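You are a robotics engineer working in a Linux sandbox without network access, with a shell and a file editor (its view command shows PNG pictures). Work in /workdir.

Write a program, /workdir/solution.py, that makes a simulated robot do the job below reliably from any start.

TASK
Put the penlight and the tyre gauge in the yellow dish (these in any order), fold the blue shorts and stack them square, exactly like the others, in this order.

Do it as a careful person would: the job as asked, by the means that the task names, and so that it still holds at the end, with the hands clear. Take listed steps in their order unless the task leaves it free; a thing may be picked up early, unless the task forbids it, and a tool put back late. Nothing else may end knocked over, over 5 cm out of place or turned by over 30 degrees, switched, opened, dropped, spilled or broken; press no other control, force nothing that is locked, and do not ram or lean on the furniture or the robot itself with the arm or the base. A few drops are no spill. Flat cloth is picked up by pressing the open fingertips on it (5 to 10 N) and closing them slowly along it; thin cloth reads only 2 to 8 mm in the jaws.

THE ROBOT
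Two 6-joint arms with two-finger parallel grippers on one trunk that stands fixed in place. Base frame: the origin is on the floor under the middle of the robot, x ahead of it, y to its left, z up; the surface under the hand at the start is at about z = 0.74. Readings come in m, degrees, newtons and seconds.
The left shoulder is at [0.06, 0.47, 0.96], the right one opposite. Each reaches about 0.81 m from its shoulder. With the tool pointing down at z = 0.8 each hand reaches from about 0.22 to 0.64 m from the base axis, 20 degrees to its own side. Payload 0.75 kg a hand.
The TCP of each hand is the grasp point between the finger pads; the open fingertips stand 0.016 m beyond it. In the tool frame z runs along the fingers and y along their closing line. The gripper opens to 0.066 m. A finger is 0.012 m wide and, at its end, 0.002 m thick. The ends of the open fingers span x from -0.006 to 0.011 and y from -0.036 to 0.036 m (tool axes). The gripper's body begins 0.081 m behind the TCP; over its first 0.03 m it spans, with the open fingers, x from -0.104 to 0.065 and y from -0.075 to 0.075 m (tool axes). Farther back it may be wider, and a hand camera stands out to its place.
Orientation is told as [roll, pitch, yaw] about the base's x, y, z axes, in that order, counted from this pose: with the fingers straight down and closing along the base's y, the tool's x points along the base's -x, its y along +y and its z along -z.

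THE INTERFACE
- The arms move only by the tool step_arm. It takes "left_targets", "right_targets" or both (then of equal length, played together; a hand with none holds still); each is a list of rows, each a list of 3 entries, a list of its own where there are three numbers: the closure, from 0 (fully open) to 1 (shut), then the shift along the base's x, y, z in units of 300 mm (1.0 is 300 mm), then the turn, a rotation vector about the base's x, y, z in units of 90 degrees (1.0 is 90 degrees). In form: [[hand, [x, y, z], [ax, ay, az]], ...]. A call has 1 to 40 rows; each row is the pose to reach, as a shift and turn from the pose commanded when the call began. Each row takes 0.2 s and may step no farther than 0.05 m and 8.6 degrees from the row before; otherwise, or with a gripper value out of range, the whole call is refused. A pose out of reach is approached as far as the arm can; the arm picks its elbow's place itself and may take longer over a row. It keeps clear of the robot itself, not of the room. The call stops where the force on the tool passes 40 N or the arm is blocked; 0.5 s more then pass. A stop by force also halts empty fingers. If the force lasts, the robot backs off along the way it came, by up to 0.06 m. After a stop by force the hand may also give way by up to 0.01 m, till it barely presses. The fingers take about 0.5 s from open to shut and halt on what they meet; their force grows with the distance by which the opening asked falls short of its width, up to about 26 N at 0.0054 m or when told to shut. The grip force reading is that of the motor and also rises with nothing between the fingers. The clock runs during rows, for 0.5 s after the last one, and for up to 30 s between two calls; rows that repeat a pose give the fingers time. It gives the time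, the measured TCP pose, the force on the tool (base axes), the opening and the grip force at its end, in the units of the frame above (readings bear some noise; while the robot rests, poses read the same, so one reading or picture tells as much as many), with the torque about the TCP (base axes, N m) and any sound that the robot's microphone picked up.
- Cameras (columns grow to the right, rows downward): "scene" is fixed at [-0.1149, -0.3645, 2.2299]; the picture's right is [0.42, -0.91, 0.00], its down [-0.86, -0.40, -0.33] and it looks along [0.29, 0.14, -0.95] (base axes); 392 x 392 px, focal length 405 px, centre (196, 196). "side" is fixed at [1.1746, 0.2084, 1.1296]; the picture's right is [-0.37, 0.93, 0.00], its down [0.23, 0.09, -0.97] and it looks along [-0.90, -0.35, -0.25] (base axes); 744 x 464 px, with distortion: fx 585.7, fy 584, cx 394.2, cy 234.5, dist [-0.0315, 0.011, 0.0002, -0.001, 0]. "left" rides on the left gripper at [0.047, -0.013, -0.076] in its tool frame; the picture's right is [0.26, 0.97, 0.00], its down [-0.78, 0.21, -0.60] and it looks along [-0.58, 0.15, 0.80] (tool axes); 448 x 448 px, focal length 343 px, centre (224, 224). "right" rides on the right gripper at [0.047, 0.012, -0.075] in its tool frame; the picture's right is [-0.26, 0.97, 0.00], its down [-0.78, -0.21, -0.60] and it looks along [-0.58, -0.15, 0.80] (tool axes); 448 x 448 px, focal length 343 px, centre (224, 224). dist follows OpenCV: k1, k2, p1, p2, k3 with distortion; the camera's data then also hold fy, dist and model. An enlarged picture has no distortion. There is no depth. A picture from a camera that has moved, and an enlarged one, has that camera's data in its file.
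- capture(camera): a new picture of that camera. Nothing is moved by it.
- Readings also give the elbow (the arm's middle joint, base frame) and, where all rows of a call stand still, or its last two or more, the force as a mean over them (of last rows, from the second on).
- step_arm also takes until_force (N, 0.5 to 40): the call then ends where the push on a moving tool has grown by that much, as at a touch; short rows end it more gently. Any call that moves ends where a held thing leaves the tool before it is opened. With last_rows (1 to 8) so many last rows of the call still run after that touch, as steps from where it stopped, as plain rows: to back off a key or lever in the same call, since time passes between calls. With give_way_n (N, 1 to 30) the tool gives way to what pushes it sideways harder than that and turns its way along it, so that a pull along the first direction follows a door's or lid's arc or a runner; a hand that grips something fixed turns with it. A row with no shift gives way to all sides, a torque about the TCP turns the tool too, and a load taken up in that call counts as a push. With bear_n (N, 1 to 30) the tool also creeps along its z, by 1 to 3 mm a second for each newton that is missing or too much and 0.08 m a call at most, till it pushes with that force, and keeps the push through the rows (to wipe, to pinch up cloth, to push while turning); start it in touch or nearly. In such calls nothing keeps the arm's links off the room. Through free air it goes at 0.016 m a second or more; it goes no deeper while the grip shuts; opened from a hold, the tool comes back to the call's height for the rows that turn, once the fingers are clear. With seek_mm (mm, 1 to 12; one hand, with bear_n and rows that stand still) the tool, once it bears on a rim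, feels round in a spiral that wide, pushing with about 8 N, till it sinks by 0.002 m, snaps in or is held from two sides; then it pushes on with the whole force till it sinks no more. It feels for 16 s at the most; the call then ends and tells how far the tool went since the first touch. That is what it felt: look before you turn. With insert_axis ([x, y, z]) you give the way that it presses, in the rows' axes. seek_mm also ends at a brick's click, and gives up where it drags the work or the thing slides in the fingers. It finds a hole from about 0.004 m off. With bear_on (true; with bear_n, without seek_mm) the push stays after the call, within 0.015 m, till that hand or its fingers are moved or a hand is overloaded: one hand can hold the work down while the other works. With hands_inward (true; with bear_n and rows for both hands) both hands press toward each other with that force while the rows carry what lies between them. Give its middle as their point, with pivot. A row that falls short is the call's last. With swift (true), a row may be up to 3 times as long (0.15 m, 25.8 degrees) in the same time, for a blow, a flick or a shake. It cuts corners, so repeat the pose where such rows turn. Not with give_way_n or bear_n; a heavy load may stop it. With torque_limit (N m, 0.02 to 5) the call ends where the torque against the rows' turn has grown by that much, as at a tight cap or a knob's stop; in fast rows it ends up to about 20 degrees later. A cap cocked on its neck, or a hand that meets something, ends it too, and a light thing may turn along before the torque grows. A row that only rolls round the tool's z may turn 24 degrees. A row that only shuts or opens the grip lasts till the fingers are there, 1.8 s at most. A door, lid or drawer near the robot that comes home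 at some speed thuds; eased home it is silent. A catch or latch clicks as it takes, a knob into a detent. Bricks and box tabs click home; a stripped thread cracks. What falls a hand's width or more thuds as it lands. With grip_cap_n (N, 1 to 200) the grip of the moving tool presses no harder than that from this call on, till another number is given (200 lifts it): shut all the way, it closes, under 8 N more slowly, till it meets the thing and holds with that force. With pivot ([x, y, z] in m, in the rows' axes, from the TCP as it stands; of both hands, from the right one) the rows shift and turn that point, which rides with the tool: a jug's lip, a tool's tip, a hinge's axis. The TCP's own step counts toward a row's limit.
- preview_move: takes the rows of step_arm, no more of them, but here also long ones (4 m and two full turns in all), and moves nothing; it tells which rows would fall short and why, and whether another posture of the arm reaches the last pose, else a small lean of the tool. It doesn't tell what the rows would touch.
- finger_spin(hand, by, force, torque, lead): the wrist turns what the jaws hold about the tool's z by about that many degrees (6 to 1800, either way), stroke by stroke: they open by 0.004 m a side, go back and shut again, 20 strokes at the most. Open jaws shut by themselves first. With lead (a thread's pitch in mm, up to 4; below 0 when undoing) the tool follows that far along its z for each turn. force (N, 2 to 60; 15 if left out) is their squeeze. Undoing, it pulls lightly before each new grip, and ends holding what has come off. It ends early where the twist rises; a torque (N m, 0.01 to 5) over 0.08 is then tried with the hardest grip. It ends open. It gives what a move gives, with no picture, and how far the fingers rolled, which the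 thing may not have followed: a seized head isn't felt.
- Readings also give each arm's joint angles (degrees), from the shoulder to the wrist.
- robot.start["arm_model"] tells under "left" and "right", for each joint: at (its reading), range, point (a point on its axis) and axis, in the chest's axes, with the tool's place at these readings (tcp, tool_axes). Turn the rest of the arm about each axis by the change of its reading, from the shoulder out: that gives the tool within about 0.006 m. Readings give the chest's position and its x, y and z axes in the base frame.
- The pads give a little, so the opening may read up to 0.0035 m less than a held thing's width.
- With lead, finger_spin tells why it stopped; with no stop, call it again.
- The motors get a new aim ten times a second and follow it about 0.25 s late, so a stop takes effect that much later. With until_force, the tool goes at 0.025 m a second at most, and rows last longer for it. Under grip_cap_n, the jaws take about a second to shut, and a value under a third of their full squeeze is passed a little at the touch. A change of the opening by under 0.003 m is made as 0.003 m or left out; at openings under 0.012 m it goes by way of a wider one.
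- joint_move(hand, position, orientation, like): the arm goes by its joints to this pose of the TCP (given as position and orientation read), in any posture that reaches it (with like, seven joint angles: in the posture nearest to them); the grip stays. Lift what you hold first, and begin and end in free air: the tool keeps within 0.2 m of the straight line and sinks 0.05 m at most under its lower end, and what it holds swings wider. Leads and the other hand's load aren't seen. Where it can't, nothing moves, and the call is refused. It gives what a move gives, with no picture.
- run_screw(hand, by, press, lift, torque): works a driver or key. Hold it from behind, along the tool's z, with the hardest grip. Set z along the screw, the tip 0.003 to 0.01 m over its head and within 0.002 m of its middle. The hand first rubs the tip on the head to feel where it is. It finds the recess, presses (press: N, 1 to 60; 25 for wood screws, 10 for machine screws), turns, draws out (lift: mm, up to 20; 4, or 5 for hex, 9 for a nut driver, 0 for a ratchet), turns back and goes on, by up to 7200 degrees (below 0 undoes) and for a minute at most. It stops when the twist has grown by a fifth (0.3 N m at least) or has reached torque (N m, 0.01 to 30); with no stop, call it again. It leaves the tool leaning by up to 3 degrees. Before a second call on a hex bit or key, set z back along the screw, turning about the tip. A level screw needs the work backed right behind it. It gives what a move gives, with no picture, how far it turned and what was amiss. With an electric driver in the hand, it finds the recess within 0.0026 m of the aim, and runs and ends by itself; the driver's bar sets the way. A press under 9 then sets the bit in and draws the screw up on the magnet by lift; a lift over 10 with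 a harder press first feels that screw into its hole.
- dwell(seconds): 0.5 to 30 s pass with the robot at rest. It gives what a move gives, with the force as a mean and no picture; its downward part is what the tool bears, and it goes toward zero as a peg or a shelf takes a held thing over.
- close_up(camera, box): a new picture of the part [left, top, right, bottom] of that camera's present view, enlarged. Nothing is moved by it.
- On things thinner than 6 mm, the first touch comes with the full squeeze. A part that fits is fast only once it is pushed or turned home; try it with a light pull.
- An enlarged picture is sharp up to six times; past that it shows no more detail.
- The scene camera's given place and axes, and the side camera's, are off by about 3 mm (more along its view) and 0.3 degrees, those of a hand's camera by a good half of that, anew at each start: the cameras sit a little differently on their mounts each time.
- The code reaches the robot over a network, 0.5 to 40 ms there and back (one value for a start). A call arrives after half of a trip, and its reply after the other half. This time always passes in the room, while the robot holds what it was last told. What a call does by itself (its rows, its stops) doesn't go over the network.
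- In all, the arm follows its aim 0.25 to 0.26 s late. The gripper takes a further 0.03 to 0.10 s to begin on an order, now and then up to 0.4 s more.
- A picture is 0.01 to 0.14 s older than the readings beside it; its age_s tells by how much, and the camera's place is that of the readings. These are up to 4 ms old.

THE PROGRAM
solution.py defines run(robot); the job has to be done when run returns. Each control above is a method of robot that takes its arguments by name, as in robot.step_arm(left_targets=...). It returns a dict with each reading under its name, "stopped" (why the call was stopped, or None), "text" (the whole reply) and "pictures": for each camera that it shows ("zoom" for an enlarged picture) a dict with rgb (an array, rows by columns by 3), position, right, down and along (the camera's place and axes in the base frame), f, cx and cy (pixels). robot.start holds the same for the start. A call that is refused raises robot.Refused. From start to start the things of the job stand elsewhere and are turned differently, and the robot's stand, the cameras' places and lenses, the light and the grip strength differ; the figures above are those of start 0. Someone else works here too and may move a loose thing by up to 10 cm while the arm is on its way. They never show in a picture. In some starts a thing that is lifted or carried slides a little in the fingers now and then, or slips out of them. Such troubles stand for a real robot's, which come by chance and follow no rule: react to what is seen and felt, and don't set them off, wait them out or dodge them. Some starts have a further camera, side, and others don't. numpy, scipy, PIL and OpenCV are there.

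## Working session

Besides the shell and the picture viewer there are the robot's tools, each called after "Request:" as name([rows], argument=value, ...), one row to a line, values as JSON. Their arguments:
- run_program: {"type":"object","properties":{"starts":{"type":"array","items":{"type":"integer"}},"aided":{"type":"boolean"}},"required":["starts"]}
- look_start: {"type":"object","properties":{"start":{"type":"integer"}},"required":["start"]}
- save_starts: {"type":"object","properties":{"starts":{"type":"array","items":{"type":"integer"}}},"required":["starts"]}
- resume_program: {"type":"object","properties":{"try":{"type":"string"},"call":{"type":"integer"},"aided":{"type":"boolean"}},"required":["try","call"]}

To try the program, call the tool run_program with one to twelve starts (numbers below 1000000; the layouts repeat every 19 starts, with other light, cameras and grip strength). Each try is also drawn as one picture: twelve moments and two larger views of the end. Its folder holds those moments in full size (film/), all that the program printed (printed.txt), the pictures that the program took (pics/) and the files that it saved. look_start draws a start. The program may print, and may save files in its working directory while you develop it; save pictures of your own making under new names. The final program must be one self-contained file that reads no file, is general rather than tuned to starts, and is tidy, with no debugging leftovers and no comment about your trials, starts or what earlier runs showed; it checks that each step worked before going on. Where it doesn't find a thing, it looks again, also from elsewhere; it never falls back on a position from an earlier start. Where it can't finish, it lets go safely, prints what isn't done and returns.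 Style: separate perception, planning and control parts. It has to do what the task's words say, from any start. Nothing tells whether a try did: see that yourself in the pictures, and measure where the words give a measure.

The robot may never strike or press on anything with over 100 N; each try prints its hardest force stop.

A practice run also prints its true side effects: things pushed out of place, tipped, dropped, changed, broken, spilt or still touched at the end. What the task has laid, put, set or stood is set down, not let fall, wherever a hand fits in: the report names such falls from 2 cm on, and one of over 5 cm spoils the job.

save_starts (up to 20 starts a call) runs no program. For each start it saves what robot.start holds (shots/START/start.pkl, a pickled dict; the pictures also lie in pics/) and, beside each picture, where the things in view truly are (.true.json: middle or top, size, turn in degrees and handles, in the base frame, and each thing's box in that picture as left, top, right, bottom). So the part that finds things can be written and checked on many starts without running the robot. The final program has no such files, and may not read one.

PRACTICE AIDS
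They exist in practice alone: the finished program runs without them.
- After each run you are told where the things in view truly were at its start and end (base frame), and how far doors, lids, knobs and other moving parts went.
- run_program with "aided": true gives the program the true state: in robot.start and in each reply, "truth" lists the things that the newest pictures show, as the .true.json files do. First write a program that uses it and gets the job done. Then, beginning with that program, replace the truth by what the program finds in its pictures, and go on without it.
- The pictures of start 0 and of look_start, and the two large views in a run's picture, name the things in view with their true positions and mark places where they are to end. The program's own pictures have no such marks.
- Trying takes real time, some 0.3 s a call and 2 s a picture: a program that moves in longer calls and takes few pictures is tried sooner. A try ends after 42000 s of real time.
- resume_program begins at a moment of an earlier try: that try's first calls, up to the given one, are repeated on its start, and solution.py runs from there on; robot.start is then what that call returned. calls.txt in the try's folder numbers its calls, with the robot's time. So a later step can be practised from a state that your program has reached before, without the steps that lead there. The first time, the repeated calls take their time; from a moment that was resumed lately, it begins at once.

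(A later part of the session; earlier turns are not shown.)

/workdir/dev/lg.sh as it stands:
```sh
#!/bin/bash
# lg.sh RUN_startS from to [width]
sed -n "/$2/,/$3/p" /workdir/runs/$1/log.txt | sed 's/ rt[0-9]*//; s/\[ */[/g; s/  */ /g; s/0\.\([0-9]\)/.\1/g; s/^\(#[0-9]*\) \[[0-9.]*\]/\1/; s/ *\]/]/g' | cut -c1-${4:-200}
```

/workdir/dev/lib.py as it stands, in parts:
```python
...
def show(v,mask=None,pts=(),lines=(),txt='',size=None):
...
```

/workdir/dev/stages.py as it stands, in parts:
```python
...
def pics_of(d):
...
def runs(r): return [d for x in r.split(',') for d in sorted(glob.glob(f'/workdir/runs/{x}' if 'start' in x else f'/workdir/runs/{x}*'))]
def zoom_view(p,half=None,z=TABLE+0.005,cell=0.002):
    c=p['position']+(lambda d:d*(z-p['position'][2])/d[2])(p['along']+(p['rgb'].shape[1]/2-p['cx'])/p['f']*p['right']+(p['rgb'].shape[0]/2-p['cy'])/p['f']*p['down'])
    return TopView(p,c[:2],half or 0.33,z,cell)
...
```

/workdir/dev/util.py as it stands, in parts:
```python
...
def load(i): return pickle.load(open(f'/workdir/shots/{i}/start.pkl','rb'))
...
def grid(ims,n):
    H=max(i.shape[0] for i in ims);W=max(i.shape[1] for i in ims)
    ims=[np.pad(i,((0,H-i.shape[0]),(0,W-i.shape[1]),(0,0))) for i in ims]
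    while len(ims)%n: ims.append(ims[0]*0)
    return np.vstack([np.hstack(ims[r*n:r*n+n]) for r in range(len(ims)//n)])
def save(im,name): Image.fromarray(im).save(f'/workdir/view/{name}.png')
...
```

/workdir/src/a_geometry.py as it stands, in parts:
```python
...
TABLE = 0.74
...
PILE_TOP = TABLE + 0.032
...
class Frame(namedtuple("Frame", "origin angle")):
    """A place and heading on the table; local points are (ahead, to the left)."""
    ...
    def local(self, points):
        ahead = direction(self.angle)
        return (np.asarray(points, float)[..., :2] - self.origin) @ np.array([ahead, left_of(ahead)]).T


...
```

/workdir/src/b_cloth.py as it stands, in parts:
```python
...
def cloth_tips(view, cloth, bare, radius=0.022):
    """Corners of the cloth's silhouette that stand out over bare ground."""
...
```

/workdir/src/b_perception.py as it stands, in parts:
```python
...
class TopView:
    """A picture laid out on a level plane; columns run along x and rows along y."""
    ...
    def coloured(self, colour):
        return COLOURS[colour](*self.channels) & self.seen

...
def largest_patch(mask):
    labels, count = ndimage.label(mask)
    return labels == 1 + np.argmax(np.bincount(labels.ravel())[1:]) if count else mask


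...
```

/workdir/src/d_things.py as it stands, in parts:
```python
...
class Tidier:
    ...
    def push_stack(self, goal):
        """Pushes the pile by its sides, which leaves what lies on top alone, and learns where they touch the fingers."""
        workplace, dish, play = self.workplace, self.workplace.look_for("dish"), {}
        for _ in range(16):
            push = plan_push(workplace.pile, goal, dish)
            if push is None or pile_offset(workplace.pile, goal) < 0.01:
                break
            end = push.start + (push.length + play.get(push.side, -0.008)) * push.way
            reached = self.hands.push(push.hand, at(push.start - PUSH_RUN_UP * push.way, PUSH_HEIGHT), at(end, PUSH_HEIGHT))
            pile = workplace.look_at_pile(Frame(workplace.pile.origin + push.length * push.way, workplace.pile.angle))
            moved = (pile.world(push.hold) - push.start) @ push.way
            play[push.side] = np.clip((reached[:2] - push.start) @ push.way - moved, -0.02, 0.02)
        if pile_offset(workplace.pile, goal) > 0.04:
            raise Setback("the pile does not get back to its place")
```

```bash
cd /workdir; cat > dev/t_corner.py <<'EOF'
exec(open('/workdir/dev/stages.py').read().split("if __name__")[0])
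ims=[]
for d in runs(sys.argv[1]):
    P=[q for q in pics_of(d) if q['stage']=='corner']
    if len(P)<4: continue
    m=re.search(r'F\(\[ *([-\d.]+) +([-\d.]+) *\] ([-\d.]+)\)',P[1]['next']); tray=Frame(np.array([float(m[1]),float(m[2])]),float(m[3]))
    view=TopView(pic(P[2]['file']),tray.origin,0.2,TABLE+0.012,0.0012); cloth=largest_patch(view.coloured('blue')); tips=cloth_tips(view,cloth,view.seen,0.014)
    tip=max(tips,key=lambda t:tray.local(t.point)@(-0.35,1)); print(d[-2:],tray.local(tip.point).round(2),end='; ')
    if len(ims)<12: ims.append(show(view,cloth,[[t.point for t in tips],tip.point],txt=d[-2:],size=270))
save(grid(ims,6),'a')
EOF
python3 dev/t_corner.py 025,024,023,022
```

```text
76 [-0.06  0.1 ]; 77 [-0.05  0.1 ]; 78 [-0.06  0.1 ]; 80 [-0.06  0.1 ]; 81 [-0.06  0.1 ]; 83 [-0.06  0.1 ]; 84 [-0.06  0.1 ]; 85 [-0.11  0.04]; 88 [-0.06  0.1 ]; 89 [-0.06  0.1 ]; 91 [-0.06  0.1 ]; 94 [-0.06  0.1 ]; 57 [-0.05  0.1 ]; 58 [-0.06  0.1 ]; 59 [-0.06  0.1 ]; 60 [-0.06  0.1 ]; 61 [-0.06  0.1 ]; 64 [-0.06  0.1 ]; 65 [-0.06  0.1 ]; 68 [-0.06  0.1 ]; 70 [-0.06  0.1 ]; 75 [-0.06  0.1 ]; 38 [-0.06  0.1 ]; 39 [-0.06  0.1 ]; 40 [-0.06  0.1 ]; 41 [-0.06  0.1 ]; 42 [-0.06  0.1 ]; 45 [-0.06  0.1 ]; 46 [-0.06  0.1 ]; 47 [-0.06  0.1 ]; 51 [-0.06  0.1 ]; 54 [-0.06  0.1 ]; 56 [-0.06  0.1 ]; 
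```

View /workdir/view/a.png

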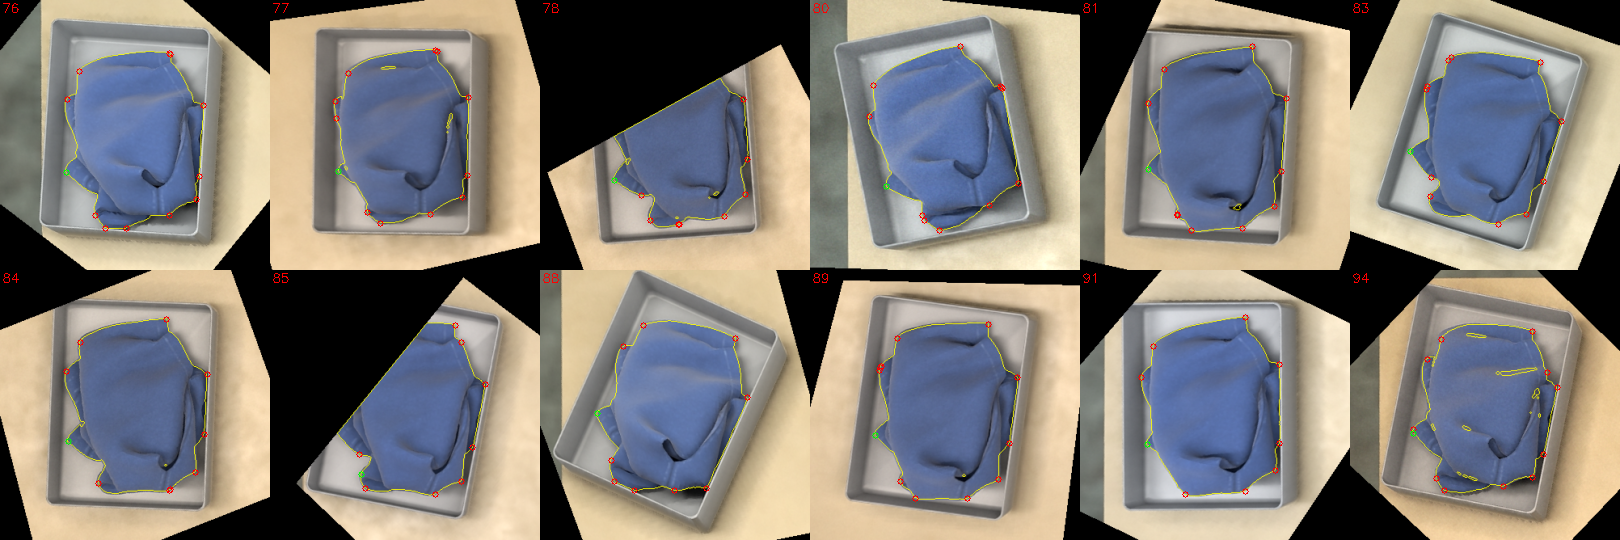

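```bash
cd /workdir/runs; for s in 83 76 84; do echo == $s; /workdir/dev/lg.sh 025_start$s "STAGE push " "STAGE pushed\|Traceback" 260 | grep -E "plan_push|lower<|push<|>> stopped" | grep -v "withdraw\|approach" | sed 's/ = plan_push / /; s/<push_stack//; s/ o\.[0-9]* g[0-9]*//; s/ y-\?[0-9]* t/ t/; s/^#[0-9]* //; s/ | / /' | awk '/^ \(/{if(p)print p; p=""; print; next} /^lower/{p=$0; next} {if(p)print p; p=""; print}' | head -27; done
```

```text
== 83
 (left, -9.000, [.03, .0], [.299, .005], [.116, -.993], .150)
lower<push l [.295 .048 .762] e[-2 0 6] F[-2 2 6] t36
push l [.301 .038 .762] e[-17 160 6] F[3 -5 1] t36
 >> stopped in row 3 (left hand): the force on the tool passed its limit at 46 N (the readings are from after the stop); the commanded
push l [.314 -.121 .763] e[-1 6 2] F[-3 6 4] t36
push l [.315 -.13 .763] e[-1 3 4] F[-5 8 4] t36
push l [.311 -.098 .763] e[-1 -1 -6] F[4 -8 2] t36
 (right, -9.000, [.155, .0], [.377, -.099], [.87, -.494], .150)
lower<push r [.341 -.074 .764] e[0 -2 16] F[-1 -2 2] t28
push r [.473 -.154 .76] e[-8 0 13] F[-4 -2 2] t28
push r [.485 -.159 .76] e[-7 1 11] F[-5 -2 2] t28
push r [.465 -.15 .759] e[4 -8 0] F[5 3 1] t28
 (right, -9.000, [.18, .0], [.528, -.167], [.684, -.73], .150)
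lower<push r [.497 -.137 .76] e[-2 -5 12] F[-4 -5 1] t28
push r [.605 -.244 .759] e[-6 4 12] F[-9 -2 5] t28
push r [.612 -.256 .759] e[-6 5 9] F[-3 2 2] t28
push r [.595 -.246 .759] e[2 -11 -1] F[9 3 1] t28
 (right, -9.000, [.13, .0], [.578, -.283], [.234, -.972], .100)
lower<push r [.566 -.24 .762] e[0 -2 16] F[2 1 1] t33
push r [.588 -.325 .759] e[-3 22 13] F[1 12 10] t33
push r [.593 -.354 .759] e[-2 21 12] F[-1 12 12] t33
push r [.582 -.346 .762] e[-5 -5 4] F[-3 -1 0] t33
 (right, -9.000, [.03, .0], [.495, -.377], [-.124, -.992], .018)
lower<push r [.497 -.334 .76] e[-2 -1 16] F[-1 -1 2] t29
push r [.497 -.347 .759] e[-1 15 15] F[5 12 7] t28
push r [.494 -.37 .758] e[-2 12 11] F[3 10 5] t28
push r [.499 -.352 .772] e[-2 -4 15] F[-4 -1 1] t29
== 76
 (left, -9.000, [.105, .0], [.37, .007], [.338, -.941], .150)
lower<push l [.358 .047 .763] e[0 0 5] F[2 -2 1] t36
push l [.415 -.107 .759] e[0 6 1] F[-6 9 6] t35
push l [.417 -.117 .759] e[1 7 -1] F[-6 10 4] t35
push l [.402 -.088 .759] e[-3 2 -11] F[4 -7 2] t35
 (right, .000, [.0, -.07], [.323, -.223], [.982, -.19], .150)
lower<push r [.282 -.217 .762] e[0 -3 15] F[2 0 2] t30
push r [.294 -.219 .759] e[-157 26 13] F[1 1 3] t30
 >> stopped in row 3 (right hand): the force on the tool passed its limit at 41 N (the readings are from after the stop); the commande
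push r [.448 -.247 .761] e[-7 1 -1] F[-3 -1 1] t29
push r [.455 -.247 .761] e[-7 2 -2] F[-5 -1 1] t29
push r [.423 -.243 .76] e[-4 -1 -13] F[2 2 -2] t28
 (right, -9.000, [.08, .0], [.553, -.186], [.184, -.983], .150)
lower<push r [.539 -.145 .76] e[-3 -5 8] F[-3 -4 2] t40
push r [.566 -.296 .756] e[-5 4 5] F[2 6 4] t40
push r [.568 -.309 .757] e[-5 3 1] F[2 5 2] t40
push r [.56 -.286 .765] e[-6 -8 -1] F[-1 -1 1] t39
 (right, -9.000, [.155, .0], [.651, -.308], [.377, -.926], .150)
lower<push r [.63 -.27 .76] e[-2 -3 12] F[0 0 1] t40
push r [.693 -.429 .757] e[-5 4 9] F[-6 1 2] t40
push r [.698 -.439 .759] e[-5 4 7] F[-5 0 2] t39
push r [.685 -.417 .755] e[-5 -6 -7] F[5 1 1] t39
 (right, -9.000, [.03, .0], [.583, -.42], [-.268, -.963], .060)
lower<push r [.592 -.376 .762] e[-2 -2 12] F[-1 0 1] t35
push r [.567 -.454 .753] e[-3 2 2] F[3 5 4] t35
push r [.563 -.463 .753] e[-7 1 -6] F[4 3 -2] t35
push r [.575 -.436 .774] e[-4 -6 5] F[-2 0 0] t35
== 84
 (right, .000, [.0, -.22], [.333, -.212], [.987, -.159], .150)
lower<push r [.291 -.203 .762] e[-2 -6 13] F[-1 -2 2] t32
push r [.344 -.211 .76] e[-119 14 11] F[-3 -3 5] t30
 >> stopped in row 6 (right hand): the force on the tool passed its limit at 58 N (the readings are from after the stop); the commande
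push r [.344 -.211 .76] e[-122 21 -1] F[-6 -5 5] t30
 >> stopped in row 3 (right hand): the force on the tool passed its limit at 50 N (the readings are from after the stop); the commande
push r [.312 -.206 .763] e[2 0 -7] F[2 2 -2] t30
 (right, .000, [.0, -.17], [.346, -.164], [.991, -.131], .100)
lower<push r [.305 -.155 .763] e[1 -4 13] F[0 1 1] t31
push r [.343 -.164 .76] e[-88 7 10] F[-3 -3 4] t29
 >> stopped in row 5 (right hand): the force on the tool passed its limit at 58 N (the readings are from after the stop); the commande
push r [.346 -.163 .761] e[-91 12 -1] F[-3 -2 4] t28
 >> stopped in row 2 (right hand): the force on the tool passed its limit at 46 N (the readings are from after the stop); the commande
push r [.313 -.159 .763] e[2 -1 -8] F[2 2 -2] t29
 (right, .000, [.0, -.195], [.354, -.187], [.992, -.125], .100)
lower<push r [.31 -.181 .762] e[-2 -10 14] F[-2 -3 1] t31
push r [.344 -.185 .759] e[-102 5 11] F[-4 -2 6] t30
 >> stopped in row 5 (right hand): the force on the tool passed its limit at 53 N (the readings are from after the stop); the commande
push r [.344 -.185 .759] e[-104 14 -3] F[-1 0 3] t28
 >> stopped in row 3 (right hand): the force on the tool passed its limit at 65 N (the readings are from after the stop); the commande
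push r [.312 -.182 .762] e[3 -1 -7] F[1 2 -2] t28
 (right, .000, [.0, -.195], [.354, -.186], [.991, -.131], .100)
lower<push r [.312 -.176 .763] e[1 -5 14] F[0 0 2] t31
push r [.343 -.183 .76] e[-95 7 11] F[-2 -1 3] t29
 >> stopped in row 5 (right hand): the force on the tool passed its limit at 64 N (the readings are from after the stop); the commande
push r [.347 -.183 .761] e[-97 13 -1] F[-2 -3 6] t29
 >> stopped in row 3 (right hand): the force on the tool passed its limit at 49 N (the readings are from after the stop); the commande
```

```bash
cd /workdir; cat > dev/t_x.py <<'EOF'
exec(open('/workdir/dev/stages.py').read().split("if __name__")[0])
ims=[]
for d,st,k in (('025_start77','hung',1),('025_start83','fetched',-1),('025_start80','fetched',-1)):
    q=[q for q in pics_of('/workdir/runs/'+d) if q['stage']==st and q['cam']=='zoom'][k]; p=pic(q['file']); print(p['rgb'].shape)
    v=zoom_view(p,0.27 if st=='hung' else 0.2,PILE_TOP if st!='hung' else TABLE,0.001); v.rgb=(v.rgb-30).clip(0)*[1,1,1]; ims.append(show(v,txt=d,size=540))
save(grid(ims,3),'a')
EOF
python3 dev/t_x.py; grep -h "size" shots/*/pics/*scene.true.json | head -3; python3 -c "
import json,glob
for f in sorted(glob.glob('/workdir/shots/*/pics/*scene.true.json'))[:19]:
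    for t in json.load(open(f)):
        if 'folded' in t['name']: print({k:v for k,v in t.items() if k!='box'}); break
" | head -4; cd runs; grep -h "pinch<take_hems" 02[45]*/log.txt | sed 's/.* o0/0/' | awk '{printf "%s/%s ",$1,$2}'; grep -l "pinch<take_hems" 02[45]*/log.txt | cut -c10-11 | tr '\n' ' '
```

```text
(392, 392, 3)
(392, 392, 3)
(392, 392, 3)
{"time_s": 0.0, "things": [{"name": "penlight", "centre": [0.282, 0.1, 0.751], "size": [0.08, 0.025, 0.022], "yaw": -90.0, "tilt": 0, "foot_top_z": [0.74, 0.762], "box": [120, 176, 141, 189]}, {"name": "yellow dish inside", "top": [0.32, -0.67, 0.744], "size": [0.134, 0.084], "yaw": -90.0}, {"name": "tyre gauge", "centre": [0.343, 0.278, 0.749], "size": [0.077, 0.026, 0.018], "yaw": -22.0, "tilt": 0, "foot_top_z": [0.74, 0.758], "box": [89, 145, 106, 160]}, {"name": "blue shorts", "centre": [0.521, 0.103, 0.777], "corners": [[0.416, 0.16, 0.745], [0.444, 0.012, 0.777], [0.669, 0.062, 0.746], [0.646, 0.181, 0.747]], "top_z": 0.859, "own_corners": [[0.509, 0.058, 0.745], [0.639, 0.064, 0.745], [0.64, 0.168, 0.75], [0.493, 0.197, 0.746]], "lies_open": 0.18, "neck": [0.597, 0.122, 0.745], "box": [130, 100, 184, 154]}, {"name": "grey laundry tray", "centre": [0.542, 0.109, 0.762], "size": [0.3, 0.23, 0.045], "yaw": -1.0, "tilt": 0, "foot_top_z": [0.74, 0.785], "box": [115, 84, 199, 169]}]}
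{"time_s": 0.0, "things": [{"name": "penlight", "centre": [0.301, 0.319, 0.751], "size": [0.08, 0.025, 0.022], "yaw": 115.0, "tilt": 0, "foot_top_z": [0.74, 0.762], "box": [243, 215, 265, 227]}, {"name": "yellow dish inside", "top": [0.27, -0.32, 0.744], "size": [0.134, 0.084], "yaw": -90.0}, {"name": "tyre gauge", "centre": [0.29, 0.574, 0.749], "size": [0.077, 0.026, 0.018], "yaw": 156.0, "tilt": 0, "foot_top_z": [0.74, 0.758], "box": [313, 217, 326, 236]}, {"name": "blue shorts", "centre": [0.513, 0.505, 0.777], "corners": [[0.41, 0.565, 0.745], [0.434, 0.416, 0.777], [0.66, 0.459, 0.746], [0.641, 0.579, 0.747]], "top_z": 0.859, "own_corners": [[0.5, 0.46, 0.745], [0.63, 0.462, 0.745], [0.635, 0.566, 0.75], [0.488, 0.6, 0.746]], "lies_open": 0.18, "neck": [0.59, 0.521, 0.745], "box": [273, 250, 333, 325]}, {"name": "grey laundry tray", "centre": [0.534, 0.51, 0.762], "size": [0.3, 0.23, 0.045], "yaw": -3.0, "tilt": 0, "foot_top_z": [0.74, 0.785], "box": [267, 241, 340, 341]}, {"name": "yellow dish", "centre": [0.27, -0.32, 0.752], "size": [0.15, 0.1, 0.025], "yaw": -90.0, "tilt": 0, "foot_top_z": [0.74, 0.765], "box": [74, 180, 116, 209]}, {"name": "folded blue shorts", "centre": [0.534, -0.274, 0.764], "size": [0.317, 0.278, 0.016], "yaw": -92.0, "tilt": 0, "foot_top_z": [0.756, 0.772], "box": [46, 221, 138, 308]}, {"name": "folded blue shorts", "centre": [0.525, -0.272, 0.748], "size": [0.317, 0.278, 0.016], "yaw": -95.0, "tilt": 0, "foot_top_z": [0.737, 0.758], "box": [57, 237, 141, 311]}]}
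{"time_s": 0.0, "things": [{"name": "penlight", "centre": [0.364, 0.427, 0.751], "size": [0.08, 0.025, 0.022], "yaw": 51.0, "tilt": 0, "foot_top_z": [0.74, 0.762], "box": [315, 202, 334, 219]}, {"name": "yellow dish inside", "top": [0.37, -0.52, 0.744], "size": [0.134, 0.084], "yaw": -90.0}, {"name": "tyre gauge", "centre": [0.414, 0.131, 0.749], "size": [0.077, 0.026, 0.018], "yaw": 51.0, "tilt": 0, "foot_top_z": [0.74, 0.758], "box": [243, 219, 261, 234]}, {"name": "blue shorts", "centre": [0.558, 0.367, 0.777], "corners": [[0.472, 0.285, 0.777], [0.701, 0.311, 0.746], [0.69, 0.432, 0.747], [0.46, 0.435, 0.745]], "top_z": 0.859, "own_corners": [[0.541, 0.324, 0.745], [0.672, 0.316, 0.745], [0.684, 0.42, 0.75], [0.54, 0.464, 0.746]], "lies_open": 0.18, "neck": [0.635, 0.378, 0.745], "box": [291, 233, 345, 300]}, {"name": "grey laundry tray", "centre": [0.579, 0.371, 0.762], "size": [0.3, 0.23, 0.045], "yaw": -7.0, "tilt": 0, "foot_top_z": [0.74, 0.785], "box": [286, 225, 352, 311]}]}
0.0032/g32 0.0032/g33 0.0039/g9 0.0/g24 0.0/g24 0.0/g18 0.0/g23 0.0032/g28 0.0034/g33 0.0034/g33 0.0044/g6 0.0042/g7 0.0034/g33 0.0035/g33 0.002/g31 0.0029/g3 0.0036/g28 0.0026/g31 0.0037/g33 58 60 64 65 68 75 76 77 80 81 83 84 88 89 91 94 Traceback (most recent call last):
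  File "<string>", line 5, in <module>
    if 'folded' in t['name']: print({k:v for k,v in t.items() if k!='box'}); break
                   ~^^^^^^^^
TypeError: string indices must be integers, not 'str'
```

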